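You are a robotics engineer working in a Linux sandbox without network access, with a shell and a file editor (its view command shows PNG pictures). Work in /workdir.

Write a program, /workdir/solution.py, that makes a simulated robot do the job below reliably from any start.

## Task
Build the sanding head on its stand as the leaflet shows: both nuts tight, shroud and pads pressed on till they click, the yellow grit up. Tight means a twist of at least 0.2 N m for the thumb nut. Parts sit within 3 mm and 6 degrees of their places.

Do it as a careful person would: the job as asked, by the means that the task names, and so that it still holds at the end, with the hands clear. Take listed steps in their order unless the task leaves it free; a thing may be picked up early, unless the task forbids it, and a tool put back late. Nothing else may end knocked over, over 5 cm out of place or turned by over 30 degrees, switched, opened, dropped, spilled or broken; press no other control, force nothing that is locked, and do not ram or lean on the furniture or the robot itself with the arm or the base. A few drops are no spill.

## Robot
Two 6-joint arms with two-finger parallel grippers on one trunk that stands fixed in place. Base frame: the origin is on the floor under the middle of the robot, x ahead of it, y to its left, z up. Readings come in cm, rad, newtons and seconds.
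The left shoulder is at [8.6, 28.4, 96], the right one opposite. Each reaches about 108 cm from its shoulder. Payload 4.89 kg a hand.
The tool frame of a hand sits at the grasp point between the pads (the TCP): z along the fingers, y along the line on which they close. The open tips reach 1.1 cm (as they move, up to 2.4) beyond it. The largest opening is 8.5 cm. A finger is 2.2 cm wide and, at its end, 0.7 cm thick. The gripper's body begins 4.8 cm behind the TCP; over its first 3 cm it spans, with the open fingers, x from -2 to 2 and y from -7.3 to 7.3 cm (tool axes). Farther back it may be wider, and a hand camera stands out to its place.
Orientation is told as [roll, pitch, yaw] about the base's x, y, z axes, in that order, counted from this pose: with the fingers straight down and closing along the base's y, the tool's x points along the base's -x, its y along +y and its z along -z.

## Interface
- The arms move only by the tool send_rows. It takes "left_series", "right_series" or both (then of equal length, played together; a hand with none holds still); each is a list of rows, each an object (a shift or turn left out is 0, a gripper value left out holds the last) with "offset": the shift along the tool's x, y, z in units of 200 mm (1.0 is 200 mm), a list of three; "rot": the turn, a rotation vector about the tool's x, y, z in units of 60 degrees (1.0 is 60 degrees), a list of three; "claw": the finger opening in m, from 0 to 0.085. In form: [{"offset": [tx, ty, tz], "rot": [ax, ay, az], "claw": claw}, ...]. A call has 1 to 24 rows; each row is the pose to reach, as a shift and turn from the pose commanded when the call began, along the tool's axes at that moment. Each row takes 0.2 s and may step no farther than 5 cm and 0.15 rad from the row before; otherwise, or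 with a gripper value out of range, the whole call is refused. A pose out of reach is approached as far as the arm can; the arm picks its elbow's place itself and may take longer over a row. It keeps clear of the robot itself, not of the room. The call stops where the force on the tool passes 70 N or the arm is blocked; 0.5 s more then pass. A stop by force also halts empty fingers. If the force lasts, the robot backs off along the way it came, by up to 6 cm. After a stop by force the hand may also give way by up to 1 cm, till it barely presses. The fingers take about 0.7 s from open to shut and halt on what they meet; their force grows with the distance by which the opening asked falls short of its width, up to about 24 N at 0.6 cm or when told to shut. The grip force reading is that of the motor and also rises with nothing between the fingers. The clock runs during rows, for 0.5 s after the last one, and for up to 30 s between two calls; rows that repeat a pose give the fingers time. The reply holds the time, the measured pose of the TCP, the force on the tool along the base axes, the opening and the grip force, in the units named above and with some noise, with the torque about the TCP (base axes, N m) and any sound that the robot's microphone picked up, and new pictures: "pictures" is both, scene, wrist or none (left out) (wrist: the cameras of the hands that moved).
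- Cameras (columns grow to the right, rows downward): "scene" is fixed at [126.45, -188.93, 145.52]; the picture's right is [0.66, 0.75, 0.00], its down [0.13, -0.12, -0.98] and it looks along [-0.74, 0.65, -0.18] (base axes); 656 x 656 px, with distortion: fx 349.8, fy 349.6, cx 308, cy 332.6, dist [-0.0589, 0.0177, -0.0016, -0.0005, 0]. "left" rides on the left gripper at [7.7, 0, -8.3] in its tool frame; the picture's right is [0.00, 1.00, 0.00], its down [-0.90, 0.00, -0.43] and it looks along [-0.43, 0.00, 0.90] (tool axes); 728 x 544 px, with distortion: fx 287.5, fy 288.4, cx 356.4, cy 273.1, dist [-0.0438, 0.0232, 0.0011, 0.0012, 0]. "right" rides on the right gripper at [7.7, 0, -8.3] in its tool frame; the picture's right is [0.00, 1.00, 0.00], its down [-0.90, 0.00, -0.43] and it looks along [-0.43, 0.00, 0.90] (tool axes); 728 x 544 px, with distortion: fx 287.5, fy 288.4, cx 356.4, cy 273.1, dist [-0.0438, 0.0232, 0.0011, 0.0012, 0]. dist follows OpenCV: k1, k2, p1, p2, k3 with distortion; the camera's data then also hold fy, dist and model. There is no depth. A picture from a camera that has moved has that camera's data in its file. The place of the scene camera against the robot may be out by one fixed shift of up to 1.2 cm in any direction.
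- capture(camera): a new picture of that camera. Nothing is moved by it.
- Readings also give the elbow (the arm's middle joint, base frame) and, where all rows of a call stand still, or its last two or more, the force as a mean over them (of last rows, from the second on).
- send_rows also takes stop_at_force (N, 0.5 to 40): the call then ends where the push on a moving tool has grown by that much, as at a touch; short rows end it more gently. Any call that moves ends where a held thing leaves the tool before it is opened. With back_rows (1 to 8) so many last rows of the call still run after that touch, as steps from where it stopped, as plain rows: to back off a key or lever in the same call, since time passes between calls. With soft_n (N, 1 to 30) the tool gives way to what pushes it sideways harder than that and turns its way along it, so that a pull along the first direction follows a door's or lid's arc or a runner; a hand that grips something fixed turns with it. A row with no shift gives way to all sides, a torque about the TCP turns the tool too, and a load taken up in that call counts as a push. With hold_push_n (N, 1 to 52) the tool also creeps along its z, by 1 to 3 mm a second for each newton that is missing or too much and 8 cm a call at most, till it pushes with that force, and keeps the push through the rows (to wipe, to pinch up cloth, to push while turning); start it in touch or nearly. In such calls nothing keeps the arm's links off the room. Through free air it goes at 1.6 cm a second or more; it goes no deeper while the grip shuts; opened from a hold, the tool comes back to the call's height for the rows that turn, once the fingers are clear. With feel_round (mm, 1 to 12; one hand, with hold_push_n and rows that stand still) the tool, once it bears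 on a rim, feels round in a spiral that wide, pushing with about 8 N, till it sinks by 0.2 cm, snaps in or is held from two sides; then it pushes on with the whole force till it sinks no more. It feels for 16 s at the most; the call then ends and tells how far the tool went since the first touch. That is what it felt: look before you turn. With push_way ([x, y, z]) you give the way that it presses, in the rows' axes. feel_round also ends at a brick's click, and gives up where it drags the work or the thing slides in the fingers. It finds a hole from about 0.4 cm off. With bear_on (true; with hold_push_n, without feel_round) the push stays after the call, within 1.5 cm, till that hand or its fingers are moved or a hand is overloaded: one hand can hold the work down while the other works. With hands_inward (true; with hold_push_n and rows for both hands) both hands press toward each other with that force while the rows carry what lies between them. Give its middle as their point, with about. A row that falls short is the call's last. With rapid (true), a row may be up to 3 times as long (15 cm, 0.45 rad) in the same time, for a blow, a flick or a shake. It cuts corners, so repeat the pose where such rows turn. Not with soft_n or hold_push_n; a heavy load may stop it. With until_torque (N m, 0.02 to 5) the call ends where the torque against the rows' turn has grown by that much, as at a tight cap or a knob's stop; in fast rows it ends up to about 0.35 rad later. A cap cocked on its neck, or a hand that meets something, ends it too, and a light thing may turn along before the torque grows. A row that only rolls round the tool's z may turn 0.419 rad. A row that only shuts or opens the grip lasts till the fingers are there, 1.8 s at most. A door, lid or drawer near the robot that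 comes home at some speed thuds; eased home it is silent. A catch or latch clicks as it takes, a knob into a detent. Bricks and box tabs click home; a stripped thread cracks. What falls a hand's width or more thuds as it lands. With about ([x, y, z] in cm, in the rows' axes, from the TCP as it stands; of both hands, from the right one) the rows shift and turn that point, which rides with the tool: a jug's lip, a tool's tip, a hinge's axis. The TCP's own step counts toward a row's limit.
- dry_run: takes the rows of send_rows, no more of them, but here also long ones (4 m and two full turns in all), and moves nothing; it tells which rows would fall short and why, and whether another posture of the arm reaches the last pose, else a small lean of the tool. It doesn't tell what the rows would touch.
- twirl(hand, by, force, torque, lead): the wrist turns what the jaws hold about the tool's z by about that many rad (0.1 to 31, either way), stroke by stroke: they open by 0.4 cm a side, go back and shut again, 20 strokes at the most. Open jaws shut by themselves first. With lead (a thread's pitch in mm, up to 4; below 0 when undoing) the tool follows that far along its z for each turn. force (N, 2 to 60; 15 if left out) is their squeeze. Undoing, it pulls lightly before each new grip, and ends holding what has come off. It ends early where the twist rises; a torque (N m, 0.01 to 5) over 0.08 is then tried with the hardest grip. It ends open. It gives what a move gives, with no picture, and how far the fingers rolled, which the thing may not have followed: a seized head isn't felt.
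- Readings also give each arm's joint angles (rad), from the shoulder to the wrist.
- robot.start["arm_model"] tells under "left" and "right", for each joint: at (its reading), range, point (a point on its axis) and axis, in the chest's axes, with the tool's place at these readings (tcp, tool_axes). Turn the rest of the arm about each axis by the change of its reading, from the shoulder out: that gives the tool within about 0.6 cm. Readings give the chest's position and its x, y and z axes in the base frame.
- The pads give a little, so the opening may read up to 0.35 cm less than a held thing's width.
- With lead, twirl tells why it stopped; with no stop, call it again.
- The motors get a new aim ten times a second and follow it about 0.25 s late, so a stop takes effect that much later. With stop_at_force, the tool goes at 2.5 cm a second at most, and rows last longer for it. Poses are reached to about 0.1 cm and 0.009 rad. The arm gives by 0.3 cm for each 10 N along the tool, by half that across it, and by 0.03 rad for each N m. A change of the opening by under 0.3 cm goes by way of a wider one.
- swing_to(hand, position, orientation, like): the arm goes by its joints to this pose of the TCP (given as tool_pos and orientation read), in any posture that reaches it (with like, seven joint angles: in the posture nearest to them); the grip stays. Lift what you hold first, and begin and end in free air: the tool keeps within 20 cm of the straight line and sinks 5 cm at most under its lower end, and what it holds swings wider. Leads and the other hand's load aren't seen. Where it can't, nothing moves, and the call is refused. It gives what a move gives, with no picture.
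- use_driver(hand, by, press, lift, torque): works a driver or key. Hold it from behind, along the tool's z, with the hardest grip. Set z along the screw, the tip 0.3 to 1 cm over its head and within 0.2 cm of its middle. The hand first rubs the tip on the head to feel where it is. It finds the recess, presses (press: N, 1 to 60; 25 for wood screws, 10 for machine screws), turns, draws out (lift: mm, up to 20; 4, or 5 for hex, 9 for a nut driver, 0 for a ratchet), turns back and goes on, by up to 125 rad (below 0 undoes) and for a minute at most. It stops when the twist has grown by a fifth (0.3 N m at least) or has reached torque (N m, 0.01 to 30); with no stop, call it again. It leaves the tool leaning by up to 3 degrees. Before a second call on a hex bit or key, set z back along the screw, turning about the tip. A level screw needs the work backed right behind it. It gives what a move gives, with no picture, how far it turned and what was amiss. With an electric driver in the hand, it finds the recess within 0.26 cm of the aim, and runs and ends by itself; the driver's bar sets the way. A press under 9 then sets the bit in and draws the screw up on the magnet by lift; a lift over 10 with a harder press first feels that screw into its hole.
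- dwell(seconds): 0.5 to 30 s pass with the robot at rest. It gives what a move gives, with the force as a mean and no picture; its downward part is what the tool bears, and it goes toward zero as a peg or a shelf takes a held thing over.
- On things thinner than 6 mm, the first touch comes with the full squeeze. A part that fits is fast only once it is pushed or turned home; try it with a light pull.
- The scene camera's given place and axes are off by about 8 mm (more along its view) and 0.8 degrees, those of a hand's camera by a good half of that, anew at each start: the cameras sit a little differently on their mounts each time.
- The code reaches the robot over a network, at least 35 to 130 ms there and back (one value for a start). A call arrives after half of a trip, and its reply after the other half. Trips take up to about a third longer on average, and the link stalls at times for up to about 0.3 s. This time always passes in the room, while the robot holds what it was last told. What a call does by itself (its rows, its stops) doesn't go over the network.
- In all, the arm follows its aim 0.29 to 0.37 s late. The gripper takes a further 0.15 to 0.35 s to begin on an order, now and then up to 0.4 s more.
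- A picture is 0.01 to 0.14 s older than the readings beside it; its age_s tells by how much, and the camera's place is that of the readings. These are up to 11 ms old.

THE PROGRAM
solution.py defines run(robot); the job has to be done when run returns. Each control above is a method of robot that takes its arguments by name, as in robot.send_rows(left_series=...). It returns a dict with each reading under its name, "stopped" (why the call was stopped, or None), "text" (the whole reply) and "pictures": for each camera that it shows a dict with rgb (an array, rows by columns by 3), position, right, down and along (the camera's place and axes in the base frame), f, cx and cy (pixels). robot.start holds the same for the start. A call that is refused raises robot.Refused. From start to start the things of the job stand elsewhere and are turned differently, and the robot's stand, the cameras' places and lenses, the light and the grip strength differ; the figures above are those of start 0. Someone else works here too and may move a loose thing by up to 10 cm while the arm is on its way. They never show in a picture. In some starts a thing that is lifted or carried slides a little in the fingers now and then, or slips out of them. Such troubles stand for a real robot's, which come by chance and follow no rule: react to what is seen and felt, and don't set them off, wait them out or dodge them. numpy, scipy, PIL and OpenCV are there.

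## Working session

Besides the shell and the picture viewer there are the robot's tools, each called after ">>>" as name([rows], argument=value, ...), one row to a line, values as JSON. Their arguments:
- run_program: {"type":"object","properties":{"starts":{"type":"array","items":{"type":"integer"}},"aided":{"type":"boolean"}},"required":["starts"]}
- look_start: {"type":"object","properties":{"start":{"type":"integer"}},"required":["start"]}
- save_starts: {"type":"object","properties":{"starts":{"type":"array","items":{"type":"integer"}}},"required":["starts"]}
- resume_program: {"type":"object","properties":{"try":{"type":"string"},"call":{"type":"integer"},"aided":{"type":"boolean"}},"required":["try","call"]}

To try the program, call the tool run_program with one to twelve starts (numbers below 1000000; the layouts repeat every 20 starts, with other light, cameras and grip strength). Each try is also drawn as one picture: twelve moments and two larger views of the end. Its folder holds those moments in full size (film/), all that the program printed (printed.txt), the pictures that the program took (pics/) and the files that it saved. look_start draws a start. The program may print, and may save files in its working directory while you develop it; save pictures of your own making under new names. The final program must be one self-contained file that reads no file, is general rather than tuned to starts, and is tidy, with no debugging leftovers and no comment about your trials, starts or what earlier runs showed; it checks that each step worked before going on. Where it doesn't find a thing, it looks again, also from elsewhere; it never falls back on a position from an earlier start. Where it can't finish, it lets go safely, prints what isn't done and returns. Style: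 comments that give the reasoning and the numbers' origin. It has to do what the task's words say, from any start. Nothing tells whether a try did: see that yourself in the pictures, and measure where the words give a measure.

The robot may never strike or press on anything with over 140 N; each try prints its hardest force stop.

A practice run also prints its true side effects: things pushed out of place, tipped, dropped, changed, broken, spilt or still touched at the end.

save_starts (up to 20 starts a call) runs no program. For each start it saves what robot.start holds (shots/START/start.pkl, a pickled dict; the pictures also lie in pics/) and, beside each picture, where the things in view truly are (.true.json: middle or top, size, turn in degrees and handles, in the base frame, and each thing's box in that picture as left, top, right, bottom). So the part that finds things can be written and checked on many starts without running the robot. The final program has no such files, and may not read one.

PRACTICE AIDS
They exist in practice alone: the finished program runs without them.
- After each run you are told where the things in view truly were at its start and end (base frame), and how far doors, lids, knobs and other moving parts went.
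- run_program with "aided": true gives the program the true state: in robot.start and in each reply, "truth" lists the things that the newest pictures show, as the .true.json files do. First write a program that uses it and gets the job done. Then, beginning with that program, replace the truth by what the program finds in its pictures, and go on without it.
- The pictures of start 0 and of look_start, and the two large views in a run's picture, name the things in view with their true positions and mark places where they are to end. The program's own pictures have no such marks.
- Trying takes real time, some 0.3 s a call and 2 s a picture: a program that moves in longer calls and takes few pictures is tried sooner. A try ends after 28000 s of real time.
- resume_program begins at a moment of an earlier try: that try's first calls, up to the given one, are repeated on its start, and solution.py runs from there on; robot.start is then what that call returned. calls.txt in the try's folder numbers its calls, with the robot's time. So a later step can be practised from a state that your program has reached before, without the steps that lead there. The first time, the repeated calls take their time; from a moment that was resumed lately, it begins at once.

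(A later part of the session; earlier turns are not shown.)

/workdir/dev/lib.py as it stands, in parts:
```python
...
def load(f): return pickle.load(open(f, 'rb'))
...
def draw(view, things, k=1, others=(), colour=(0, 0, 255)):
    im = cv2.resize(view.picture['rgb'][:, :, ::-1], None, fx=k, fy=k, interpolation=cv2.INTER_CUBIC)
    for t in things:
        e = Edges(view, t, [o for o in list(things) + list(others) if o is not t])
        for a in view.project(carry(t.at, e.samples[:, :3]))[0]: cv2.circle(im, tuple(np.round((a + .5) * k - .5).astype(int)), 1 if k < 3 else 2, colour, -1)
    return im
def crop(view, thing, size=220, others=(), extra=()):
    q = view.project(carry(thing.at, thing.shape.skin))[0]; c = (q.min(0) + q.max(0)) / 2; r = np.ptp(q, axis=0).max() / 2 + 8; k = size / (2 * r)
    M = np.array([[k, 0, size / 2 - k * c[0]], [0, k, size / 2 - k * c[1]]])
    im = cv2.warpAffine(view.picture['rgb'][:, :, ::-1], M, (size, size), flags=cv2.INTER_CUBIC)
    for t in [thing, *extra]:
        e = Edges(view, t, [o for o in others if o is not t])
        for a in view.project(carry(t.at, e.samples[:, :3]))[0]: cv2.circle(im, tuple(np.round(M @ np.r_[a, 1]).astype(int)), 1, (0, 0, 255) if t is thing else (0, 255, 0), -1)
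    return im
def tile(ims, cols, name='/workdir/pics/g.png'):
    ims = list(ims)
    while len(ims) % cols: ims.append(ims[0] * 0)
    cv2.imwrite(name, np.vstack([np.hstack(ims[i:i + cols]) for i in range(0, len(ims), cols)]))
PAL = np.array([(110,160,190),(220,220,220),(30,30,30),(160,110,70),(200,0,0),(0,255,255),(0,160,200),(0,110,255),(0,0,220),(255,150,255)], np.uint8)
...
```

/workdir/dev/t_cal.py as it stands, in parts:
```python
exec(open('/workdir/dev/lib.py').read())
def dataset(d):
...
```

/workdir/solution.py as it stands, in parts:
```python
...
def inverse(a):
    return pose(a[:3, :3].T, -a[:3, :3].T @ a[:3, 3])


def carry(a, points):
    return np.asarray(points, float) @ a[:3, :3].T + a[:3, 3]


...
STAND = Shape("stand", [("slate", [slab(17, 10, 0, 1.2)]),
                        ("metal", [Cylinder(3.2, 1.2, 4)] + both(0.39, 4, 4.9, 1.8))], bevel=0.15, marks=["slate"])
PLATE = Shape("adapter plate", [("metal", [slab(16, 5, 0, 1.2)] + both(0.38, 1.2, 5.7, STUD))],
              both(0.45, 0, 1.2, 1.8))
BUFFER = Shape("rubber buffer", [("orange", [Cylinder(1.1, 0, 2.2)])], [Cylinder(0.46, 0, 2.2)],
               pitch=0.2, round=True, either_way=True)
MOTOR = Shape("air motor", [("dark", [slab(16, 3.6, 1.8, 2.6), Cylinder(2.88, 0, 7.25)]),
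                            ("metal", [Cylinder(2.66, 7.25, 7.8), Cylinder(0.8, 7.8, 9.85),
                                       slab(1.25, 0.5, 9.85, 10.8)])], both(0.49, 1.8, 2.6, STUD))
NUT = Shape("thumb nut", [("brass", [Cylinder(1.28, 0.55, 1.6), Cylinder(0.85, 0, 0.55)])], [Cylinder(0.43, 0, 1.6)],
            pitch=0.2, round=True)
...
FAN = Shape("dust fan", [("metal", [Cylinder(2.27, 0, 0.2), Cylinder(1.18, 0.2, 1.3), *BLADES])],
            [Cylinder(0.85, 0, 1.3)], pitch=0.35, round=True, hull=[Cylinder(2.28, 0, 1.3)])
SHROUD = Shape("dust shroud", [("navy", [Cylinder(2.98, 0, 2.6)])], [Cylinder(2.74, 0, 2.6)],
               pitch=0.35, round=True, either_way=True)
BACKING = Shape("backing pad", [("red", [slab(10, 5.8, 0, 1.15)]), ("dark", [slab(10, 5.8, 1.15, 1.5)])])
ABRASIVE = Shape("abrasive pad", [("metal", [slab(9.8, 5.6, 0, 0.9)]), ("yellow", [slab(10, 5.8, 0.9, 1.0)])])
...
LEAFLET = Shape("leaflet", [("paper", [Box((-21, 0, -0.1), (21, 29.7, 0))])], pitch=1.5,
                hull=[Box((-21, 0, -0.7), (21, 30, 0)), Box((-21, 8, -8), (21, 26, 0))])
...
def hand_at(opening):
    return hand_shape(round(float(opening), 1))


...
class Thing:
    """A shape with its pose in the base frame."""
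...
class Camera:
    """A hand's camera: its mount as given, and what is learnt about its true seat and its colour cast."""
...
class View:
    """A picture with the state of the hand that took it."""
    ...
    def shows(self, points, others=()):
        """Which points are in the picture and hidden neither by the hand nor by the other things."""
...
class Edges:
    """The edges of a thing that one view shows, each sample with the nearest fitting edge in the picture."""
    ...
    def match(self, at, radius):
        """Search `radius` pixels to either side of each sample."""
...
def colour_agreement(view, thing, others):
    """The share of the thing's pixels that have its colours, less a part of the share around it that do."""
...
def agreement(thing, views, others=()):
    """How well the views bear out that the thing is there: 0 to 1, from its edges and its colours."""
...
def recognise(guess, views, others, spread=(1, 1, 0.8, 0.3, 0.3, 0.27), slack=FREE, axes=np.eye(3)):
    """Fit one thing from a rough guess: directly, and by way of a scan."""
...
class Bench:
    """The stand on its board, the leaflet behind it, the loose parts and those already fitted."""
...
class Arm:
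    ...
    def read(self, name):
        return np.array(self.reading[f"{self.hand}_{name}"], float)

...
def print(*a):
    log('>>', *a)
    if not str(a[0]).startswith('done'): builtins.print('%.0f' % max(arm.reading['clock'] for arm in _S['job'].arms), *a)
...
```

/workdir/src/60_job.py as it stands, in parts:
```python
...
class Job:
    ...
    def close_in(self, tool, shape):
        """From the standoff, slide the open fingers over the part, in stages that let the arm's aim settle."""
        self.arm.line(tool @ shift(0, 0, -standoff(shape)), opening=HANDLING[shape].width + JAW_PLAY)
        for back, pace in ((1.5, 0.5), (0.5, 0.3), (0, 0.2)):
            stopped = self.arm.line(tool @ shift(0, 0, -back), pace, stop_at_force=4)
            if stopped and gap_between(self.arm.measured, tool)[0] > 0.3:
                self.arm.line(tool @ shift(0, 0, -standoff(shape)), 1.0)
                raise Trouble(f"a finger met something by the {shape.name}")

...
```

```bash
cd /workdir; awk '$1>=350 && $1<=900' runs/012_start6/log.txt | grep -v "'stop_at_force': 4}" | cut -c1-190 | sed 's/stop_at_force/saf/' | head -130
```

```text
 353.6   60   stock 2 missing []
 353.6   60 take
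 353.6   60   grip rubber buffer straight ('left', 'lean 0 yaw 180')
 359.7   60   confirm rubber buffer True 0.76 [55] ERR [-0.01 -0.09 -0.18] tilt 0.3/0 yaw -39.3/43.0
 359.7   61   grip rubber buffer straight ('left', 'lean 0 yaw 180')
 361.8   61   confirm rubber buffer True 0.80 [55, 56] ERR [ 0.02 -0.09 -0.02] tilt 0.6/0 yaw -36.6/43.0
 361.8   61   grip rubber buffer straight ('left', 'lean 1 yaw 180')
 370.0   61   hold 57 rubber buffer False q 0.65 mid [-0.1  -0.08  1.93] axis [0.61 0.27] free [-0.1   0.01  0.13] [0.02 0.3 ] ERR [ 0.06 -0.07 -0.03] tilt 1.0/0 yaw -36.6/44.0
 370.0   61 lift
 372.5   61      l 7 {'saf': 14} err [ 0.07 -0.    0.03] z 89.24 F [0.6 0.5 0.5] T [-0.01  0.02 -0.01] gap 2.15  
 372.5   61 line_up
 373.9   62   hold 58 rubber buffer True q 0.67 mid [-0.1  -0.08  1.93] axis [0.32 0.38] free [-0.1   0.02  0.13] [-0.36  0.34] ERR [ 0.05 -0.06  0.01] tilt 0.4/1 yaw -44.7/36.0
 373.9   62   head True [58] stand [ 0.03 -0.09 -0.16] | plate [ 0.02 -0.14 -0.16]
 373.9   62 insert
 376.2   62      l 1 {'saf': 2.5} err [ 0.02 -0.    0.03] z 88.86 F [1.3 0.1 0.4] T [ 0.04 -0.01 -0.04] gap 2.15  
 377.8   62      l 4 {'saf': 2.5} err [ 0.03 -0.01  0.01] z 88.24 F [-0.3 -0.4 -0.3] T [0.02 0.   0.04] gap 2.15  
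 380.8   62      l 11 {'saf': 2.5} err [ 0.02 -0.   -0.03] z 87.45 F [ 0.7 -0.4  0.2] T [0.   0.   0.01] gap 2.15  
 386.4   62      l 24 {'saf': 3.5} err [ 0.01 -0.01  0.02] z 83.89 F [-0.4 -0.1 -0.6] T [ 0.    0.   -0.03] gap 2.15  
 388.0   62      l 4 {'saf': 3.5} err [-0.02  0.03  0.15] z 83.43 F [-0.1 -0.2  3.5] T [ 0.02  0.   -0.06] gap 2.15  
 392.9   62   head True [59, 60] stand [ 0.04 -0.05 -0.16] | plate [ 0.03 -0.12 -0.16]
 392.9   62   inspected rubber buffer [-0.02  0.07  0.  ] ERR [-0.03 -0.09 -0.1 ] tilt 0.0/0 yaw -44.6/36.0
 392.9   62 >> done: fit the rubber buffer
 392.9   62 take
 392.9   62   grip air motor straight ('left', 'lean 1 yaw -129')
 396.2   63   confirm air motor False 0.64 [61] ERR [1.05 6.16 0.01] tilt 0.5/0 yaw 51.3/53.0
 396.2   63 >> trouble: the air motor isn't where it was
 396.2   63 recover
 396.2   63 take_stock
 400.3   67   stock 2 missing []
 400.3   67 take
 400.3   67   grip air motor straight ('left', 'lean 0 yaw -127')
 406.9   67   confirm air motor True 0.71 [64] ERR [-0.05 -0.02 -0.11] tilt 0.0/0 yaw 53.1/53.0
 406.9   67   grip air motor straight ('left', 'lean 0 yaw -127')
 410.0   68   confirm air motor True 0.70 [64, 65] ERR [-0.04 -0.04 -0.11] tilt 0.0/0 yaw 53.3/53.0
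 410.0   68   grip air motor straight ('left', 'lean 0 yaw -127')
 420.2   68   hold 66 air motor False q 0.60 mid [-0.02 -0.07  1.18] axis [ 0.9  -0.22] free [ 0.04 -0.02 -0.13] [ 1.59 -0.24] ERR [-0.08 -0.06 -0.1 ] tilt 0.8/0 yaw 53.5/53.0
 420.2   68 lift
 422.5   68      l 6 {'saf': 14} err [ 0.04 -0.05 -0.04] z 84.63 F [-0.9  0.4 -5. ] T [-0.01 -0.01 -0.01] gap 5.8  
 422.5   68 line_up
 426.9   68   hold 67 air motor True q 0.54 mid [-0.02 -0.06  1.18] axis [ 0.7  -0.35] free [ 0.03 -0.01 -0.08] [ 1.12 -0.35] ERR [-0.   -0.02 -0.07] tilt 0.3/1 yaw -44.4/-45.0
 426.9   68   head True [67] stand [-0.01 -0.05 -0.16] | plate [-0.08 -0.19 -0.16]
 426.9   68 insert
 430.2   68      l 6 {'saf': 2.5} err [ 0.07 -0.12 -0.05] z 90.52 F [ 0.2  0.5 -4.7] T [-0.01  0.03 -0.01] gap 5.8  
 431.6   68      l 3 {'saf': 2.5} err [-0.1  -0.05 -0.09] z 89.88 F [-0.5  0.7 -4.7] T [0.02 0.04 0.01] gap 5.8  
 434.3   68      l 10 {'saf': 2.5} err [ 0.01 -0.01  0.27] z 89.49 F [-1.   1.1 -3.8] T [-0.02 -0.04  0.02] gap 5.8 STOP 10 (left hand): force; the  
 439.1   68      l 10 {'saf': 2.5} err [-0.01 -0.02  0.18] z 89.40 F [-1.1  1.1 -2.5] T [-0.03 -0.07 -0.02] gap 5.8 STOP 10 (left hand): force; the  
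 440.9   68      l 15 {'saf': 3.5} err [0.02 0.04 1.84] z 89.06 F [-1.3  0.9 -4.6] T [ 0.05  0.01 -0.02] gap 5.8 STOP 5 (left hand): force; the c 
 443.6   68      l 13 {'saf': 3.5} err [-0.03 -0.02  1.83] z 89.05 F [-0.7 -0.2 -3.4] T [-0.09 -0.05 -0.01] gap 5.8 STOP 4 (left hand): force; the c 
 446.2   68      l 13 {'saf': 3.5} err [ 0.   -0.02  1.79] z 89.01 F [-0.7  1.4 -3.1] T [ 0.03  0.03 -0.04] gap 5.8 STOP 4 (left hand): force; the c 
 448.9   68      l 13 {'saf': 3.5} err [0.05 0.01 1.79] z 89.01 F [-0.6  0.2 -3.6] T [-0.05 -0.07 -0.02] gap 5.8 STOP 3 (left hand): force; the c 
 451.5   68      l 12 {'saf': 3.5} err [-0.   -0.05  1.8 ] z 89.02 F [-1.2  0.  -3.5] T [-0.05 -0.02  0.  ] gap 5.8 STOP 3 (left hand): force; the c 
 454.1   68      l 12 {'saf': 3.5} err [ 0.02 -0.01  1.78] z 89.00 F [-0.5  0.9 -2.7] T [-0.04 -0.06 -0.01] gap 5.8 STOP 3 (left hand): force; the c 
 460.8   69   head True [68, 69] stand [-0.14 -0.05 -0.16] | plate [-0.04 -0.06 -0.16]
 460.8   69   inspected air motor [ 0.02 -0.11  0.  ] ERR [-0.02 -0.07 -0.11] tilt 0.0/0 yaw -44.2/-44.0
 460.8   69 >> done: fit the air motor
 460.8   69 take
 460.8   70   grip thumb nut straight ('left', 'lean 0 yaw 180')
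 465.0   70   confirm thumb nut True 0.73 [70] ERR [ 0.03 -0.07 -0.11] tilt 0.0/0 yaw 120.0/-144.0
 465.0   71   grip thumb nut straight ('left', 'lean 0 yaw -165')
 467.8   72   confirm thumb nut True 0.75 [70, 71] ERR [ 0.04 -0.07 -0.11] tilt 0.0/0 yaw 116.7/-144.0
 467.8   72   grip thumb nut straight ('left', 'lean 0 yaw -165')
 476.6   73   hold 72 thumb nut False q 0.75 mid [-0.04 -0.07  2.21] axis [ 0.01 -0.32] free [-0.01  0.    0.01] [-0.08 -0.5 ] ERR [ 0.06 -0.06 -0.11] tilt 0.4/1 yaw 116.6/-144.0
 476.6   73 lift
 478.9   73      l 6 {'saf': 14} err [-0.1   0.07 -0.09] z 81.01 F [-0.6 -1.1 -1.3] T [ 0.01 -0.05 -0.02] gap 2.64  
 478.9   73 line_up
 478.9   73 >> trouble: no clear path for the left hand
 478.9   73 recover
 478.9   73 lift
 481.3   73      l 6 {'saf': 14} err [-0.01  0.02  0.03] z 84.07 F [ 0.2  0.5 -0.3] T [-0.01 -0.01  0.02] gap 2.64  
 481.3   73 set_down
 486.8   73      l 6 {'saf': 2.5} err [ 0.   -0.03 -0.09] z 78.81 F [-0.6  0.7 -0.8] T [ 0.    0.   -0.01] gap 2.64  
 489.4   73      l 18 {'saf': 2.5} err [-0.03  0.04  1.  ] z 78.10 F [-0.3  0.2 -0.1] T [ 0.01 -0.05 -0.01] gap 2.64 STOP 10 (left hand): force; the  
 493.6   73   confirm thumb nut True 0.71 [73] ERR [-0.07 -0.09 -0.11] tilt 0.0/0 yaw 119.6/-141.0
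 493.6   73 take
 493.6   74   grip thumb nut straight ('left', 'lean 0 yaw -150')
 497.1   75   confirm thumb nut True 0.37 [74] ERR [-0.   -0.11 -0.11] tilt 0.0/0 yaw -15.2/-166.0
 497.1   75   grip thumb nut straight ('left', 'lean 0 yaw -135')
 499.8   76   confirm thumb nut True 0.52 [74, 75] ERR [ 0.02 -0.06 -0.11] tilt 0.0/0 yaw -11.0/-166.0
 499.8   76   grip thumb nut straight ('left', 'lean 0 yaw -135')
 508.2   77   hold 76 thumb nut False q 0.74 mid [-0.09 -0.07  2.19] axis [-0.74  0.22] free [-0.03  0.    0.04] [-0.62  0.22] ERR [ 0.05  0.05 -0.1 ] tilt 0.4/0 yaw -11.0/-166.0
 508.2   77 lift
 510.7   77      l 7 {'saf': 14} err [ 0.05  0.01 -0.07] z 81.01 F [ 0.8  0.3 -0.3] T [-0.01 -0.01 -0.01] gap 2.51  
 510.7   77 line_up
 514.4   77   hold 77 thumb nut True q 0.75 mid [-0.08 -0.07  2.19] axis [-0.35  0.16] free [ 0.01 -0.   -0.01] [-0.28  0.11] ERR [-0.05  0.08 -0.08] tilt 0.4/0 yaw 46.0/-109.0
 514.4   77   head True [77] stand [-0.16  0.02 -0.16] | plate [-0.05  0.02 -0.16] | motor [-0.03  0.06 -0.11]
 514.4   77 insert
 516.7   77      l 1 {'saf': 2.5} err [ 0.01 -0.   -0.  ] z 88.78 F [ 0.5 -0.1 -0.4] T [0.   0.02 0.01] gap 2.51  
 518.3   77      l 3 {'saf': 2.5} err [ 0.01 -0.08  0.04] z 88.22 F [-0.2 -0.1 -0.6] T [-0.04 -0.03  0.02] gap 2.51  
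 521.0   77      l 12 {'saf': 2.5} err [ 0.01 -0.1   0.45] z 87.88 F [ 0.3 -0.4  0.9] T [-0.03  0.   -0.01] gap 2.51 STOP 10 (left hand): force; the  
 525.4   77      l 12 {'saf': 2.5} err [0.03 0.03 0.36] z 87.79 F [ 1.5 -0.8  0.7] T [ 0.03 -0.07 -0.01] gap 2.51 STOP 10 (left hand): force; the  
 530.5   77      l 12 {'saf': 2.5} err [0.03 0.01 0.13] z 87.56 F [ 0.5  0.1 -0.7] T [ 0.01  0.   -0.01] gap 2.51  
 532.4   77      l 4 {'saf': 3.5} err [0.03 0.04 0.09] z 87.02 F [1.2 0.4 1. ] T [ 0.    0.03 -0.02] gap 2.49 STOP 4 (left hand): force; the c 
 539.7   77   head True [78, 79] stand [-0.16  0.02 -0.16] | plate [-0.05  0.01 -0.16] | motor [-0.05  0.02 -0.1 ]
 539.7   78   inspected thumb nut [ 0.03 -0.02  0.7 ] ERR [-0.07 -0.06 -0.11] tilt 0.0/0 yaw 46.0/-112.0
 539.7   78 >> done: fit the thumb nut
 539.7   78 tighten
 539.7   78   grip thumb nut straight ('left', 'lean 0 yaw -180')
 555.2   78      l 9 {'until_torque': 0.15} err [-0.   -0.03 -0.04] z 86.88 F [-2.1  1.8  0.3] T [0.   0.02 0.06] gap 2.57  
 561.0   78      l 9 {'until_torque': 0.15} err [0.01 0.04 0.02] z 86.91 F [0.5 0.  0. ] T [-0.01 -0.01  0.  ] gap 2.5  
 566.9   78      l 9 {'until_torque': 0.15} err [0.02 0.06 0.06] z 86.91 F [-1.   2.6  2.6] T [0.08 0.03 0.02] gap 2.61  
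 572.6   78      l 9 {'until_torque': 0.15} err [-0.05 -0.01 -0.06] z 86.76 F [ 0.2 -0.1 -0.3] T [0.   0.01 0.02] gap 2.49  
 578.4   78      l 9 {'until_torque': 0.15} err [ 0.02 -0.03  0.04] z 86.83 F [ 0.7 -2.7  0.7] T [0.04 0.02 0.  ] gap 2.58  
 584.1   78      l 9 {'until_torque': 0.15} err [ 0.05 -0.07 -0.06] z 86.70 F [-0.1 -0.9 -0.7] T [0.   0.03 0.01] gap 2.49  
 589.8   78      l 9 {'until_torque': 0.15} err [ 0.   -0.01  0.  ] z 86.73 F [-0.8  0.   0.9] T [ 0.   -0.04  0.05] gap 2.59  
 595.8   78      l 9 {'until_torque': 0.15} err [-0.06 -0.02  0.02] z 86.72 F [-1.4 -0.8  2.9] T [0.04 0.01 0.  ] gap 2.48  
 602.8   78      l 9 {'until_torque': 0.15} err [-0.03 -0.07  0.04] z 86.71 F [-0.3  1.6 -0.7] T [-0.06 -0.03 -0.01] gap 2.6  
 609.6   78      l 9 {'until_torque': 0.15} err [ 0.04 -0.06  0.12] z 86.76 F [-2.6 -2.5  7.2] T [0.01 0.06 0.05] gap 2.5  
 613.6   78      l 9 {'until_torque': 0.15} err [-0.01  0.03 -0.09] z 86.51 F [-0.1 -0.9  1.7] T [ 0.15  0.13 -0.05] gap 2.6 STOP 3 (left hand): the torque grew by the amount asked; the comm
 663.8   78      l 9 {'until_torque': 0.15} err [-0.01 -0.04  0.06] z 86.63 F [ 0.3 -2.8 -0.3] T [0.03 0.   0.04] gap 2.49  
 669.7   78      l 9 {'until_torque': 0.15} err [ 0.   -0.06  0.01] z 86.55 F [-0.6  0.4  2.7] T [-0.02 -0.01  0.01] gap 2.6  
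 675.4   78      l 9 {'until_torque': 0.15} err [-0.03 -0.11  0.08] z 86.59 F [ 1.4 -3.   4.9] T [-0.04  0.07  0.05] gap 2.46  
 681.3   78      l 9 {'until_torque': 0.15} err [ 0.02 -0.16  0.04] z 86.52 F [ 1.5 -4.6  5.7] T [-0.18  0.02  0.04] gap 2.61  
 686.7   78      l 9 {'until_torque': 0.15} err [ 0.21 -0.46  0.06] z 86.51 F [ 11.3 -13.7   7.1] T [-0.27 -0.09  0.06] gap 2.49  
 692.1   78      l 9 {'until_torque': 0.15} err [ 0.33 -0.6   0.61] z 87.03 F [ 20.4 -23.5  16. ] T [-0.25 -0.17  0.05] gap 2.32  
 696.4   78      l 9 {'until_torque': 0.15} err [0.5  0.11 0.26] z 86.65 F [6.1 1.  2.8] T [ 0.14 -0.1  -0.04] gap 2.18 STOP 6 (left hand): the torque grew by the amount asked; the commanded
 733.9   78      l 9 {'until_torque': 0.15} err [-0.03  0.52  0.16] z 86.51 F [1.9 3.1 1.6] T [ 0.   -0.02 -0.34] gap 2.49 STOP 3 (left hand): the torque grew by the amount asked; the comman
 782.6   78      l 9 {'until_torque': 0.15} err [-0.03  0.78  0.05] z 86.37 F [ 2.6  4.3 -0.3] T [ 0.05  0.   -0.08] gap 2.23 STOP 3 (left hand): the torque grew by the amount asked; the com
 832.4   78      l 9 {'until_torque': 0.15} err [-0.15  1.05 -0.06] z 86.23 F [2.2 3.2 0.6] T [ 0.04 -0.01 -0.03] gap 2.25 STOP 2 (left hand): the torque grew by the amount asked; the comman
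 883.9   79 >> trouble: the fingers have missed the nut
 883.9   79 recover
 883.9   79 take_stock
 887.8   81   stock 2 missing []
 887.8   81 tighten
 887.8   81   grip thumb nut straight ('left', 'lean 0 yaw -180')
```

```bash
cd /workdir; ls runs; cat dev/mech.py | head -150
```

```text
002_start6
003_start6
004_start6
005_start6
006_start6
007_start6
008_start6
009_start6
010_start1
010_start16
010_start19
010_start3
011_start0
011_start10
011_start14
011_start15
011_start17
011_start18
011_start19
011_start2
011_start3
011_start4
011_start8
011_start9
012_start12
012_start6
import pickle
np.set_printoptions(precision=3,suppress=True,linewidth=160)
def tool_down(yaw,p): return pose(turn(UP*yaw)@FINGERS_DOWN,p)
def tip(g): return 1.1-4.4+np.sqrt(5.75**2-(g/2-.55)**2)
class A:
    def __init__(s,robot,h):
        s.r=robot; s.h=h; s.last=robot.start; s.cmd=s.now()
    def now(s): return pose(Rotation.from_euler('xyz',s.last[s.h+'_orientation']).as_matrix()@FINGERS_DOWN,s.last[s.h+'_tool_pos'])
    def tell(s,tag):
        r=s.last;h=s.h
        extra={k:str(v)[:170].replace('the force on the tool changed by as much as was asked; the commanded pose now lies on the row\'s line, as far along as the tool got','FORCE') for k,v in r.items() if not any(k.startswith(x) for x in('stopped in','arm_model','left_','right_','chest','text','pictures','truth','clock','left joints','right joints')) and v is not None}
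        print('%s t=%.1f'%(tag,r['clock']),r[h+'_tool_pos'],r[h+'_orientation'],'F',r[h+'_force'],'T',r[h+'_wrist_torque'],'gap',r[h+'_finger_gap'],r[h+'_gripper_force'],extra)
    def rows(s,ps,claw=None,**kw):
        out=[]
        for P in ps:
            d=inverse(s.cmd)@P; row={'offset':(d[:3,3]/20).tolist(),'rot':(turn_vector(d)/(np.pi/3)).tolist()}
            if claw is not None: row['claw']=claw/100
            out.append(row)
        s.last=s.r.send_rows(**{s.h+'_series':out},**kw)
        s.cmd=ps[-1]
        d,a=gap_between(s.cmd,s.now())
        if s.last['stopped'] or 'hold_push_n' in kw or d>.25 or a>.015: s.cmd=s.now()
        return s.last
    def go(s,P,claw=None,step=4.,**kw):
        d,a=gap_between(s.cmd,P); n=max(1,int(np.ceil(max(d/step,a/.14))))
        ps=[between(s.cmd,P,i/n) for i in range(1,n+1)]
        for i in range(0,n,24):
            if s.rows(ps[i:i+24],claw,**kw)['stopped']: break
    def grip(s,g): s.rows([s.cmd]*2,g)
    def creep(s,P,hs):
        bias=np.zeros(3)
        for h in hs:
            s.go(moved(P,UP*h+bias)); e=moved(P,UP*h)[:3,3]-s.now()[:3,3]; print('   err',e); bias=bias+.7*e
        return moved(P,bias)
    def snap(s,name):
        r=s.r.capture(camera=s.h); pickle.dump(dict(pic=r['pictures'][s.h],tool=s.now(),gap=s.last[s.h+'_finger_gap'],truth=r.get('truth')),open(name+'.pkl','wb'))
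        return r.get('truth')
    def over(s,P,z,claw=None):
        c=s.cmd
        if c[2,3]<z: s.go(pose(c[:3,:3],[c[0,3],c[1,3],z]))
        s.go(pose(P[:3,:3],[P[0,3],P[1,3],z]),claw)
S=np.array([59.01,8.79,75.2]); Y=np.radians(-45.0); U=np.array([np.cos(Y),np.sin(Y),0])
def show(tr,name):
    for t in tr or []:
        if t['name'] in(name,): print('   TRUE',t['name'],t['centre'],t['yaw'],t['tilt'],t['foot_top_z'],{k:v for k,v in t.items() if k not in('name','centre','yaw','tilt','foot_top_z','size','box')})
def pick(a,tag,p,yaw,w,tipz,z=92):
    P=tool_down(yaw,np.array(p)+UP*(tipz+tip(w))); a.over(P,z,min(8.5,w+1.6)); a.go(moved(P,UP*7)); a.snap(tag+'_pre'); Q=a.creep(P,[4,2]); a.go(Q); a.grip(0); a.tell(tag+' gripped'); a.snap(tag+'_grip')
    a.go(moved(a.cmd,UP*6)); a.tell(tag+' lifted'); a.snap(tag+'_held')
def put(a,tag,name,p,yaw,w,tipz,entry,z,push=10):
    P=tool_down(yaw,np.array(p)+UP*(tipz+tip(w))); a.over(P,z); Q=a.creep(P,[entry+1.5,entry+.9,entry+.3]); show(a.snap(tag+'_above'),name)
    a.go(moved(Q,-UP*.3),step=.25,stop_at_force=6); a.tell(tag+' down'); print('   short',a.now()[2,3]-P[2,3])
    if a.now()[2,3]-P[2,3]>.4:
        a.rows([a.cmd]*3,hold_push_n=push,feel_round=3); a.tell(tag+' felt'); print('   short',a.now()[2,3]-P[2,3])
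    else:
        a.rows([a.cmd]*8,hold_push_n=push); a.tell(tag+' pushed'); print('   short',a.now()[2,3]-P[2,3])
    show(a.snap(tag+'_in'),name)
def free(a,tag,name,w,up=7):
    a.grip(w+1.2); a.tell(tag+' open'); a.go(moved(a.cmd,UP*up)); show(a.snap(tag+'_after'),name)
def short(r): return (r['stopped'] or '')[:150]
def put2(a,tag,name,p,yaw,w,tipz,entry,z,force=2,over=.15):
    P=tool_down(yaw,np.array(p)+UP*(tipz+tip(w))); a.over(P,z); Q=a.creep(P,[entry+2,entry+1.3,entry+.8,entry+.3]); show(a.snap(tag+'_above'),name)
    for i in range(4):
        a.go(moved(Q,-UP*over),step=.1,stop_at_force=force); a.tell(tag+' down'); print('   short',a.now()[2,3]-P[2,3],'lat',(a.now()-P)[:2,3])
        if a.now()[2,3]-P[2,3]<.12: break
    show(a.snap(tag+'_in'),name)
    return P
def rawrows(a,items,**kw):
    out=[]
    for P,c in items:
        d=inverse(a.cmd)@P; out.append({'offset':(d[:3,3]/20).tolist(),'rot':(turn_vector(d)/(np.pi/3)).tolist(),'claw':c/100})
    a.last=a.r.send_rows(**{a.h+'_series':out},**kw); a.cmd=items[-1][0]
    if a.last['stopped']: a.cmd=a.now()
def tighten(a,C,n_fast):
    # C: hand over the nut at the middle of its stroke, gripping
    H=np.pi/4; dz=.125/4
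    a.cmd=a.cmd; a.go(C@spin(H)); z=0
    def stroke(z,g):
        B=moved(C,-UP*z)
        return [(B@spin(H),3.3)]+[(B@spin(H-k*H/2),3.3) for k in range(1,5)]+[(B@spin(-H),3.3),(B@spin(-H),g)],[(moved(B,-UP*dz*k/4)@spin(-H+k*H/2),g) for k in range(1,5)]+[(moved(B,-UP*dz)@spin(H),g)]
    for i in range(n_fast//2):
        p,q=stroke(z,0); z+=dz; p2,q2=stroke(z,0); z+=dz
        rawrows(a,p+q+p2+q2); a.tell('fast')
        if i%3==0: show(a.snap('s'),'thumb nut')
    hit=0
    for i in range(14):
        p,q=stroke(z,0); z+=dz
        rawrows(a,p); a.tell('  reg'); B=a.cmd
        rawrows(a,[(moved(B,-UP*dz*k/8)@spin(k*H/4),0) for k in range(1,9)],until_torque=.3); a.tell('slow'); tr=a.snap('s'); show(tr,'thumb nut')
        if a.last['stopped']:
            a.last=a.r.dwell(seconds=.5); a.tell('dwell')
            show(tr,'wrist stand'); show(tr,'air motor'); hit+=1
            a.grip(3.3); a.go(moved(C,-UP*z)@spin(H))
            if hit==2: break
    a.grip(3.5); a.go(moved(C,-UP*z)); a.go(moved(a.cmd,UP*10))
```

```bash
cd /workdir; grep -l "fast" runs/00*/printed.txt; grep -n "fast\|slow\|reg \|dwell\|TRUE thumb" $(grep -l "fast" runs/00*/printed.txt | head -1) | cut -c1-230 | head -70; grep -n "" runs/012_start6/calls.txt | sed -n '395,412p' | cut -c1-200
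```

```text
runs/009_start6/printed.txt
3:fast t=379.0 [63.61, 4.07, 86.84] [0.0, 0.002, -1.571] F [-0.4, -0.4, -0.5] T [0.03, -0.02, 0.04] gap 2.49 35.9 {}
4:   TRUE thumb nut [54.5, 13.3, 84.4] -127.0 0 [83.6, 85.2] {}
5:   TRUE thumb nut [63.6, 4.1, 84.9] -18.0 0 [84.1, 85.7] {}
6:fast t=387.1 [63.62, 4.06, 86.83] [0.0, 0.002, -1.571] F [-0.1, -0.2, 2.9] T [-0.03, 0.0, 0.07] gap 2.49 35.7 {}
7:fast t=394.9 [63.65, 4.11, 86.73] [-0.002, 0.005, -1.571] F [-1.8, 0.2, 0.9] T [0.04, -0.24, 0.06] gap 2.49 35.7 {}
8:fast t=402.9 [63.63, 4.11, 86.7] [0.0, 0.004, -1.572] F [-0.1, -0.2, -0.6] T [0.04, 0.01, 0.0] gap 2.49 36.0 {}
9:   TRUE thumb nut [54.5, 13.3, 84.4] -127.0 0 [83.6, 85.2] {}
10:   TRUE thumb nut [63.6, 4.1, 84.7] 162.0 0 [83.9, 85.5] {}
11:fast t=411.1 [63.66, 4.06, 86.65] [-0.002, 0.004, -1.571] F [-0.1, 0.0, -0.1] T [0.01, -0.2, 0.01] gap 2.49 36.0 {}
12:fast t=419.1 [63.6, 4.05, 86.54] [0.0, 0.002, -1.571] F [0.1, -0.1, -0.1] T [-0.02, 0.0, 0.01] gap 2.49 35.7 {}
13:fast t=426.7 [63.61, 4.09, 86.53] [0.0, 0.005, -1.571] F [-0.3, 1.0, 0.2] T [-0.02, -0.01, 0.0] gap 2.49 35.4 {}
14:   TRUE thumb nut [54.5, 13.4, 84.4] -127.0 0 [83.6, 85.2] {}
15:   TRUE thumb nut [63.6, 4.1, 84.5] -17.0 0 [83.7, 85.3] {}
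16:fast t=434.9 [63.64, 4.02, 86.45] [0.0, 0.005, -1.571] F [-2.0, -0.6, 0.1] T [-0.03, 0.02, 0.02] gap 2.49 35.9 {}
17:  reg t=438.4 [63.63, 4.05, 86.47] [0.0, 0.005, -0.003] F [0.1, 0.0, 0.2] T [-0.03, 0.0, -0.02] gap 2.6 35.5 {}
18:slow t=440.7 [63.68, 4.12, 86.43] [0.0, 0.005, -1.573] F [-0.2, 0.1, 2.1] T [-0.02, -0.03, 0.03] gap 2.6 36.2 {}
19:   TRUE thumb nut [54.5, 13.3, 84.5] -126.0 0 [83.7, 85.3] {}
20:   TRUE thumb nut [63.7, 4.1, 84.4] 73.0 0 [83.6, 85.2] {}
21:  reg t=444.4 [63.66, 4.14, 86.38] [0.0, 0.005, 0.0] F [0.5, 0.5, 0.4] T [0.0, 0.01, 0.02] gap 2.47 35.4 {}
22:slow t=446.8 [63.66, 4.1, 86.35] [-0.002, 0.007, -1.573] F [-1.1, 2.2, -0.2] T [0.06, -0.21, -0.01] gap 2.47 35.8 {}
23:   TRUE thumb nut [54.5, 13.4, 84.5] -127.0 0 [83.7, 85.3] {}
24:   TRUE thumb nut [63.7, 4.1, 84.4] -18.0 0 [83.5, 85.2] {}
25:  reg t=450.4 [63.68, 4.06, 86.37] [0.003, 0.0, -0.005] F [-1.8, 2.2, 0.2] T [-0.02, 0.0, 0.0] gap 2.61 36.0 {}
26:slow t=452.8 [63.67, 4.07, 86.34] [0.0, 0.002, -1.571] F [-0.6, -0.3, -0.6] T [0.04, -0.22, 0.0] gap 2.61 35.7 {}
27:   TRUE thumb nut [54.5, 13.4, 84.5] -126.0 0 [83.6, 85.3] {}
28:   TRUE thumb nut [63.7, 4.1, 84.3] -109.0 0 [83.5, 85.1] {}
29:  reg t=456.5 [63.65, 4.1, 86.36] [0.002, 0.0, -0.002] F [-0.2, 0.6, 0.7] T [0.03, 0.02, 0.02] gap 2.48 35.5 {}
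30:slow t=458.9 [63.64, 4.09, 86.33] [0.0, 0.002, -1.571] F [0.1, 0.8, 0.1] T [-0.01, -0.04, 0.03] gap 2.48 35.6 {}
31:   TRUE thumb nut [54.5, 13.4, 84.4] -127.0 0 [83.6, 85.2] {}
32:   TRUE thumb nut [63.6, 4.1, 84.3] 161.0 0 [83.5, 85.1] {}
33:  reg t=462.4 [63.63, 4.06, 86.34] [0.003, 0.002, -0.002] F [0.8, 0.4, 0.2] T [0.02, 0.0, 0.02] gap 2.59 35.9 {}
34:slow t=464.7 [63.63, 4.07, 86.31] [0.0, 0.0, -1.572] F [-0.3, -0.9, -0.3] T [0.03, -0.22, 0.05] gap 2.59 35.8 {}
35:   TRUE thumb nut [54.5, 13.4, 84.5] -127.0 0 [83.6, 85.3] {}
36:   TRUE thumb nut [63.6, 4.1, 84.3] 71.0 0 [83.5, 85.1] {}
37:  reg t=468.1 [63.63, 4.07, 86.32] [0.003, 0.0, -0.003] F [0.7, 1.0, 1.0] T [-0.01, 0.01, 0.02] gap 2.47 36.4 {}
38:slow t=470.5 [63.65, 4.1, 86.28] [-0.002, 0.003, -1.571] F [-0.3, 0.3, -0.8] T [0.08, -0.23, -0.01] gap 2.47 36.0 {}
39:   TRUE thumb nut [54.5, 13.4, 84.5] -127.0 0 [83.6, 85.3] {}
40:   TRUE thumb nut [63.6, 4.1, 84.2] -19.0 0 [83.4, 85.0] {}
41:  reg t=474.2 [63.65, 4.1, 86.29] [0.0, 0.003, -0.002] F [-0.3, 1.0, -0.5] T [0.03, 0.0, 0.0] gap 2.59 35.5 {}
42:slow t=476.6 [63.64, 4.09, 86.26] [0.0, 0.003, -1.571] F [0.0, 0.0, 0.0] T [-0.02, 0.03, 0.03] gap 2.59 35.4 {}
43:   TRUE thumb nut [54.5, 13.4, 84.4] -127.0 0 [83.6, 85.2] {}
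44:   TRUE thumb nut [63.6, 4.1, 84.2] -109.0 0 [83.4, 85.0] {}
45:  reg t=480.2 [63.69, 4.1, 86.28] [0.002, 0.003, -0.002] F [1.2, -1.1, -0.5] T [-0.03, 0.01, -0.02] gap 2.48 35.7 {}
46:slow t=482.4 [63.64, 4.09, 86.25] [0.0, 0.001, -1.168] F [1.3, 1.7, 0.4] T [0.01, -0.05, -0.32] gap 2.48 35.9 {'stopped': 'stopped in row 8 (left hand): the torque grew by the amount asked; the commanded pose is now the measure
47:   TRUE thumb nut [54.4, 13.3, 84.4] -126.0 0 [83.6, 85.2] {}
48:   TRUE thumb nut [63.6, 4.2, 84.2] -176.0 0 [83.4, 85.0] {}
49:dwell t=483.6 [63.64, 4.08, 86.25] [0.002, 0.002, -1.154] F [2.0, 1.1, -0.1] T [0.03, 0.01, -0.18] gap 2.48 35.8 {}
52:  reg t=489.8 [63.6, 4.15, 86.3] [0.003, 0.002, 0.002] F [-0.4, -0.6, 0.1] T [-0.04, -0.01, 0.06] gap 2.53 35.7 {}
53:slow t=490.8 [63.61, 4.16, 86.29] [0.002, 0.002, -0.072] F [0.7, 1.6, -0.6] T [0.02, -0.02, -0.08] gap 2.58 35.3 {'stopped': 'stopped in row 3 (left hand): the torque grew by the amount asked; the commanded pose is now the meas
54:   TRUE thumb nut [54.4, 13.3, 84.4] -126.0 0 [83.6, 85.2] {}
55:   TRUE thumb nut [63.6, 4.2, 84.2] -176.0 0 [83.4, 85.0] {}
56:dwell t=492.0 [63.6, 4.15, 86.29] [0.004, 0.002, -0.054] F [2.0, 3.3, -0.2] T [-0.01, 0.0, -0.06] gap 2.58 35.9 {}
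62:fast t=519.4 [54.32, 13.23, 86.71] [0.005, 0.0, -1.571] F [0.1, 0.4, 0.4] T [-0.01, -0.03, 0.08] gap 2.57 36.1 {}
63:   TRUE thumb nut [54.3, 13.2, 84.4] 10.0 0 [83.6, 85.2] {}
64:  reg t=522.9 [54.37, 13.21, 86.71] [0.007, 0.0, -0.004] F [0.4, 0.4, 0.7] T [0.06, -0.03, 0.01] gap 2.57 36.3 {}
65:slow t=525.3 [54.32, 13.22, 86.68] [0.004, 0.0, -1.573] F [-0.7, -0.3, -0.3] T [-0.03, 0.01, 0.01] gap 2.57 35.6 {}
66:   TRUE thumb nut [54.3, 13.3, 84.3] -80.0 0 [83.5, 85.1] {}
67:  reg t=528.7 [54.3, 13.3, 86.67] [0.005, 0.0, -0.003] F [0.2, -1.2, -0.1] T [0.01, 0.01, 0.02] gap 2.57 35.7 {}
68:slow t=531.1 [54.33, 13.26, 86.64] [0.004, 0.007, -1.578] F [-0.8, 2.1, 0.2] T [0.02, 0.05, 0.02] gap 2.57 35.9 {}
69:   TRUE thumb nut [54.3, 13.2, 84.3] -170.0 0 [83.5, 85.1] {}
70:  reg t=534.6 [54.33, 13.23, 86.63] [0.006, 0.001, -0.007] F [0.4, -0.7, 0.0] T [0.01, 0.0, 0.06] gap 2.57 35.5 {}
71:slow t=537.0 [54.32, 13.25, 86.59] [0.006, 0.002, -1.574] F [0.0, -0.1, 0.3] T [0.01, 0.02, 0.01] gap 2.57 35.7 {}
72:   TRUE thumb nut [54.3, 13.2, 84.3] 100.0 0 [83.5, 85.1] {}
73:  reg t=540.5 [54.31, 13.25, 86.6] [-0.002, -0.001, -0.004] F [-0.4, -0.6, 0.8] T [0.04, 0.0, 0.03] gap 2.57 36.0 {}
74:slow t=542.9 [54.33, 13.27, 86.57] [0.0, 0.002, -1.574] F [-0.3, 0.9, -0.1] T [-0.02, -0.02, 0.0] gap 2.57 36.1 {}
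75:   TRUE thumb nut [54.3, 13.2, 84.2] 11.0 0 [83.4, 85.0] {}
76:  reg t=546.4 [54.32, 13.26, 86.57] [0.002, 0.0, -0.006] F [0.1, 0.3, -0.5] T [0.04, 0.0, 0.03] gap 2.57 36.3 {}
77:slow t=548.8 [54.33, 13.27, 86.54] [0.002, 0.0, -1.576] F [-0.3, 0.4, -0.8] T [-0.03, 0.0, 0.05] gap 2.57 36.0 {}
78:   TRUE thumb nut [54.3, 13.3, 84.2] -79.0 0 [83.4, 85.0] {}
79:  reg t=552.6 [54.32, 13.27, 86.55] [0.002, 0.0, -0.003] F [-0.5, -1.6, 0.4] T [0.02, 0.04, -0.02] gap 2.57 36.1 {}
395:395 675.4 s send_rows
396:396 678.7 s send_rows
397:397 681.3 s send_rows
398:398 684.1 s send_rows
399:399 686.7 s send_rows
400:400 689.5 s send_rows
401:401 692.1 s send_rows
402:402 694.8 s send_rows
403:403 696.4 s send_rows
404:404 697.6 s send_rows
405:405 698.8 s send_rows
406:406 700.1 s send_rows
407:407 701.3 s send_rows
408:408 702.5 s send_rows
409:409 703.6 s send_rows
410:410 704.8 s send_rows
411:411 706.0 s send_rows
412:412 707.2 s send_rows
```

```bash
cd /workdir; grep -l twirl runs/*/solution.py; cat >> dev/lib.py <<'EOF'
SHAPES = {s.name: s for s in (STAND, PLATE, BUFFER, MOTOR, NUT, FAN, SHROUD, BACKING, ABRASIVE, LEAFLET)}
def replay(run, n):
    """view, bench, held, truth of a logged picture"""
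    d = load(glob.glob(f'/workdir/runs/{run}*/v{n:03d}.pkl')[0]); pic = d['pic']; pic['rgb'] = cv2.imdecode(pic['rgb'], 1)
    cam = Camera.__new__(Camera); cam.mount, cam.correction, cam.wood_hues = d['mount'], d['cor'], d['hues'][:-1]
    v = View(cam, pic, d['gap']); B = None
    for name, at, head in d['state']:
        t = Thing(SHAPES[name], at)
        if name == 'stand': B = Bench(t)
        elif name == 'leaflet': B.leaflet = t
        else: (B.fitted if head else B.loose).append(t)
    held = d['held'] and Thing(SHAPES[d['held'][0]], v.tool @ d['held'][1])
    return v, B, held, d['truth']
def tintim(v): return np.vstack([PAL[:9], [(255, 255, 255), (255, 150, 255)]]).astype(np.uint8)[v.tints]
EOF
cat > /tmp/a.py <<'EOF'
exec(open('/workdir/dev/lib.py').read())
ims=[]
for run,n in (('012_start6',18),('012_start12',23)):
    v,B,h,tr=replay(run,n)
    ims+= [draw(v,[*B.head,h]), tintim(v)]
    print(agreement(B.stand,[v],[h]), colour_agreement(v,B.stand,[h]), agreement(h,[v]), colour_agreement(v,h,[]))
tile(ims,2)
EOF
python3 /tmp/a.py
```

```text
runs/007_start6/solution.py
runs/008_start6/solution.py
0.17679911678399285 0.26986770644756997 0.5824164684098224 0.8534985134353307
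0.14635838136658166 0.4908968804159446 0.2619535477841648 0.8599386085217717
```

View /workdir/pics/g.png

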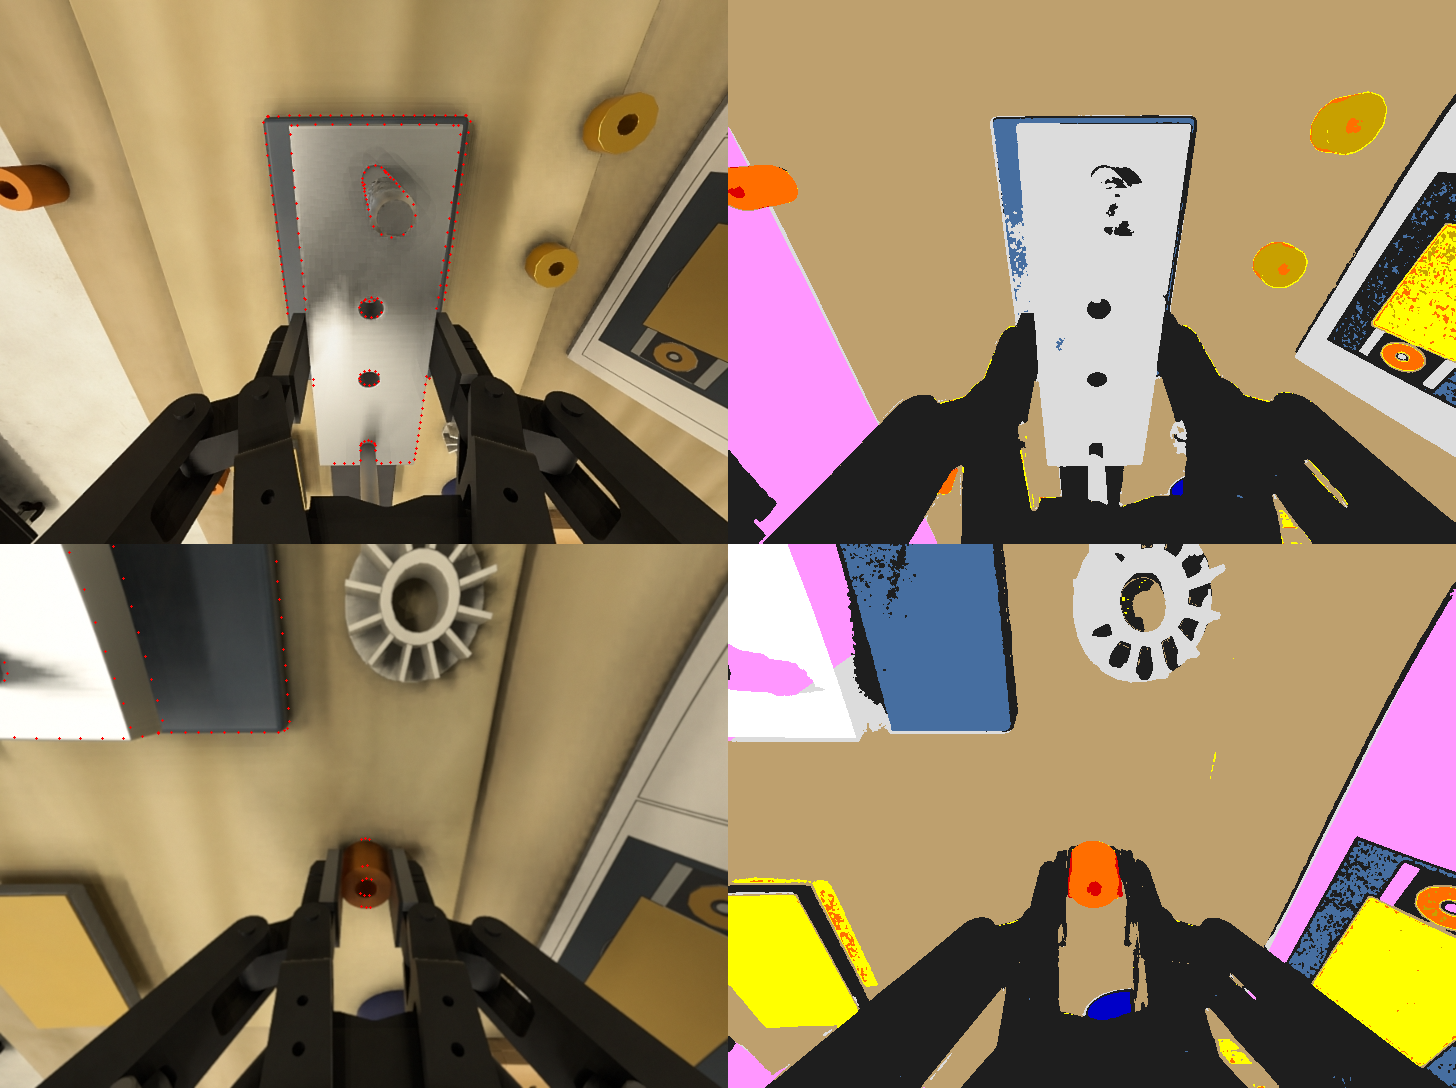

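```bash
cd /workdir; cat > /tmp/a.py <<'EOF'
exec(open('/workdir/dev/lib.py').read())
ims=[]
for run,n in (('012_start12',23),('012_start12',27),('012_start6',43),('012_start6',49),('012_start6',72)):
    v,B,h,tr=replay(run,n)
    axes=v.tool[:3,:3]
    fit = recognise(h, [v], [], (0.4, 0.15, 0, 0, 0.05, 0), (0.3, 0.1, 1e-3, 0.01, 0.02, 0.02), axes)
    e=Edges(v,fit,[]); e.match(fit.at,2)
    print(v.hand is hand_at(2.1), len(e.samples), e.lengths.sum(), fit.quality, agreement(fit,[v]), colour_agreement(v,fit,[]), v.shows(carry(fit.at,fit.shape.core)).mean(), carry(inverse(v.tool),fit.middle), carry(inverse(v.tool),h.middle), [t['centre']-fit.middle for t in tr if t['name']==h.shape.name])
    ims+= [crop(v,h,300),crop(v,fit,300)]
tile(ims,4)
EOF
python3 /tmp/a.py; grep -n -B3 -A12 twirl runs/008_start6/solution.py | tail -50; grep -n "twirl\|twir" runs/00[78]_start6/printed.txt | cut -c1-400
```

```text
True 15 51.46066332391335 0.11288313000489739 0.5864058701553111 0.835955073324482 0.1375 [-0.09  -0.059  1.91 ] [-0.011  0.     1.91 ] [array([0.   , 0.141, 0.083]), array([-11.5  , -20.159,  -1.117])]
False 18 58.51604732541801 0.14775821817027246 0.7036105627155832 0.9579439252336449 0.15 [-0.085 -0.056  1.93 ] [0.003 0.    1.93 ] [array([-0.046,  0.114,  0.081]), array([ 24.354, -31.686,  -1.119])]
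False 54 179.30176900043787 0.8114528447049808 0.8114528447049808 0.9708753315649867 0.725 [-0.079 -0.066  1.876] [0.076 0.    1.876] [array([-22.726,  16.69 ,   0.093]), array([-0.026, -0.01 ,  0.093])]
True 49 161.64230361374644 0.6316560269536153 0.7366251043190849 0.8942994966983028 0.6125 [-0.178 -0.053  1.886] [-0.007 -0.     1.886] [array([-0.117,  0.045,  0.193]), array([21.283,  5.245,  6.493])]
False 65 217.11221502807055 0.7494057479929509 0.7494057479929509 0.9170334923210326 0.8375 [-0.045 -0.07   2.206] [0.059 0.001 2.206] [array([-0.057,  0.056,  0.109]), array([-4.657,  6.256,  0.109])]
204-    import time
205-    t0=time.time()
206-    for i in range(3):
207:        L.last=robot.twirl(hand='left',by=12,force=20,torque=.3,lead=1.25); L.cmd=L.now(); L.tell('twirl'); tr=L.snap('b%d'%i); show(tr,'thumb nut'); show(tr,'air motor'); show(tr,'wrist stand'); print(time.time()-t0)
208-        if L.last['stopped'] or float(L.last['fingers rolled'])<11: break
209-    print(L.last['text'][-400:])
210-    L.grip(0); L.tell('grip')
211-    for i in range(2):
212-        L.go(L.cmd@spin(.4),step=.1,until_torque=.35) if 0 else L.rows([L.cmd@spin(.02*k) for k in range(1,21)],until_torque=.4); L.tell('torque'); tr=L.snap('c%d'%i); show(tr,'thumb nut'); show(tr,'air motor'); show(tr,'wrist stand')
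213-        L.grip(3.5); L.go(tool_down(Y,L.cmd[:3,3])); L.grip(0)
214-    L.grip(3.7); L.go(moved(L.cmd,UP*9)); L.snap('done0')
215-    pick(L,'nut1',[62.0,23.3,75.2],np.radians(-166+180+15-90),2.5,.6,97)
216-    put2(L,'nut1','thumb nut',S+UP*8.2+6.5*U+[.03,0,0],Y,2.5,.6,1.6,99,force=3)
runs/007_start6/printed.txt:16:twirl t=212.2 [54.46, 13.41, 86.79] [-0.009, 0.005, -0.782] F [-0.9, 0.7, 0.4] T [-0.02, -0.03, -0.01] gap 3.88 0.1 {'fingers rolled': '6.283', 'strokes': '4'}
runs/007_start6/printed.txt:21:twirl t=243.7 [54.47, 13.39, 86.77] [-0.009, 0.005, -0.78] F [0.0, 0.1, -0.5] T [-0.01, 0.03, 0.02] gap 3.97 0.0 {'fingers rolled': '6.283', 'strokes': '4'}
runs/007_start6/printed.txt:26:twirl t=274.4 [54.46, 13.4, 86.7] [-0.017, 0.005, -0.773] F [0.1, -0.2, -1.0] T [0.0, 0.01, -0.03] gap 3.88 0.1 {'fingers rolled': '6.283', 'strokes': '4'}
runs/008_start6/printed.txt:2:twirl t=313.7 [54.08, 13.31, 86.91] [0.0, -0.014, -3.019] F [1.5, -1.3, 0.8] T [-0.05, -0.03, -0.02] gap 2.48 35.7 {'stopped': 'the arm has no room for the strokes', 'fingers rolled': '2.147', 'strokes': '5'}
```

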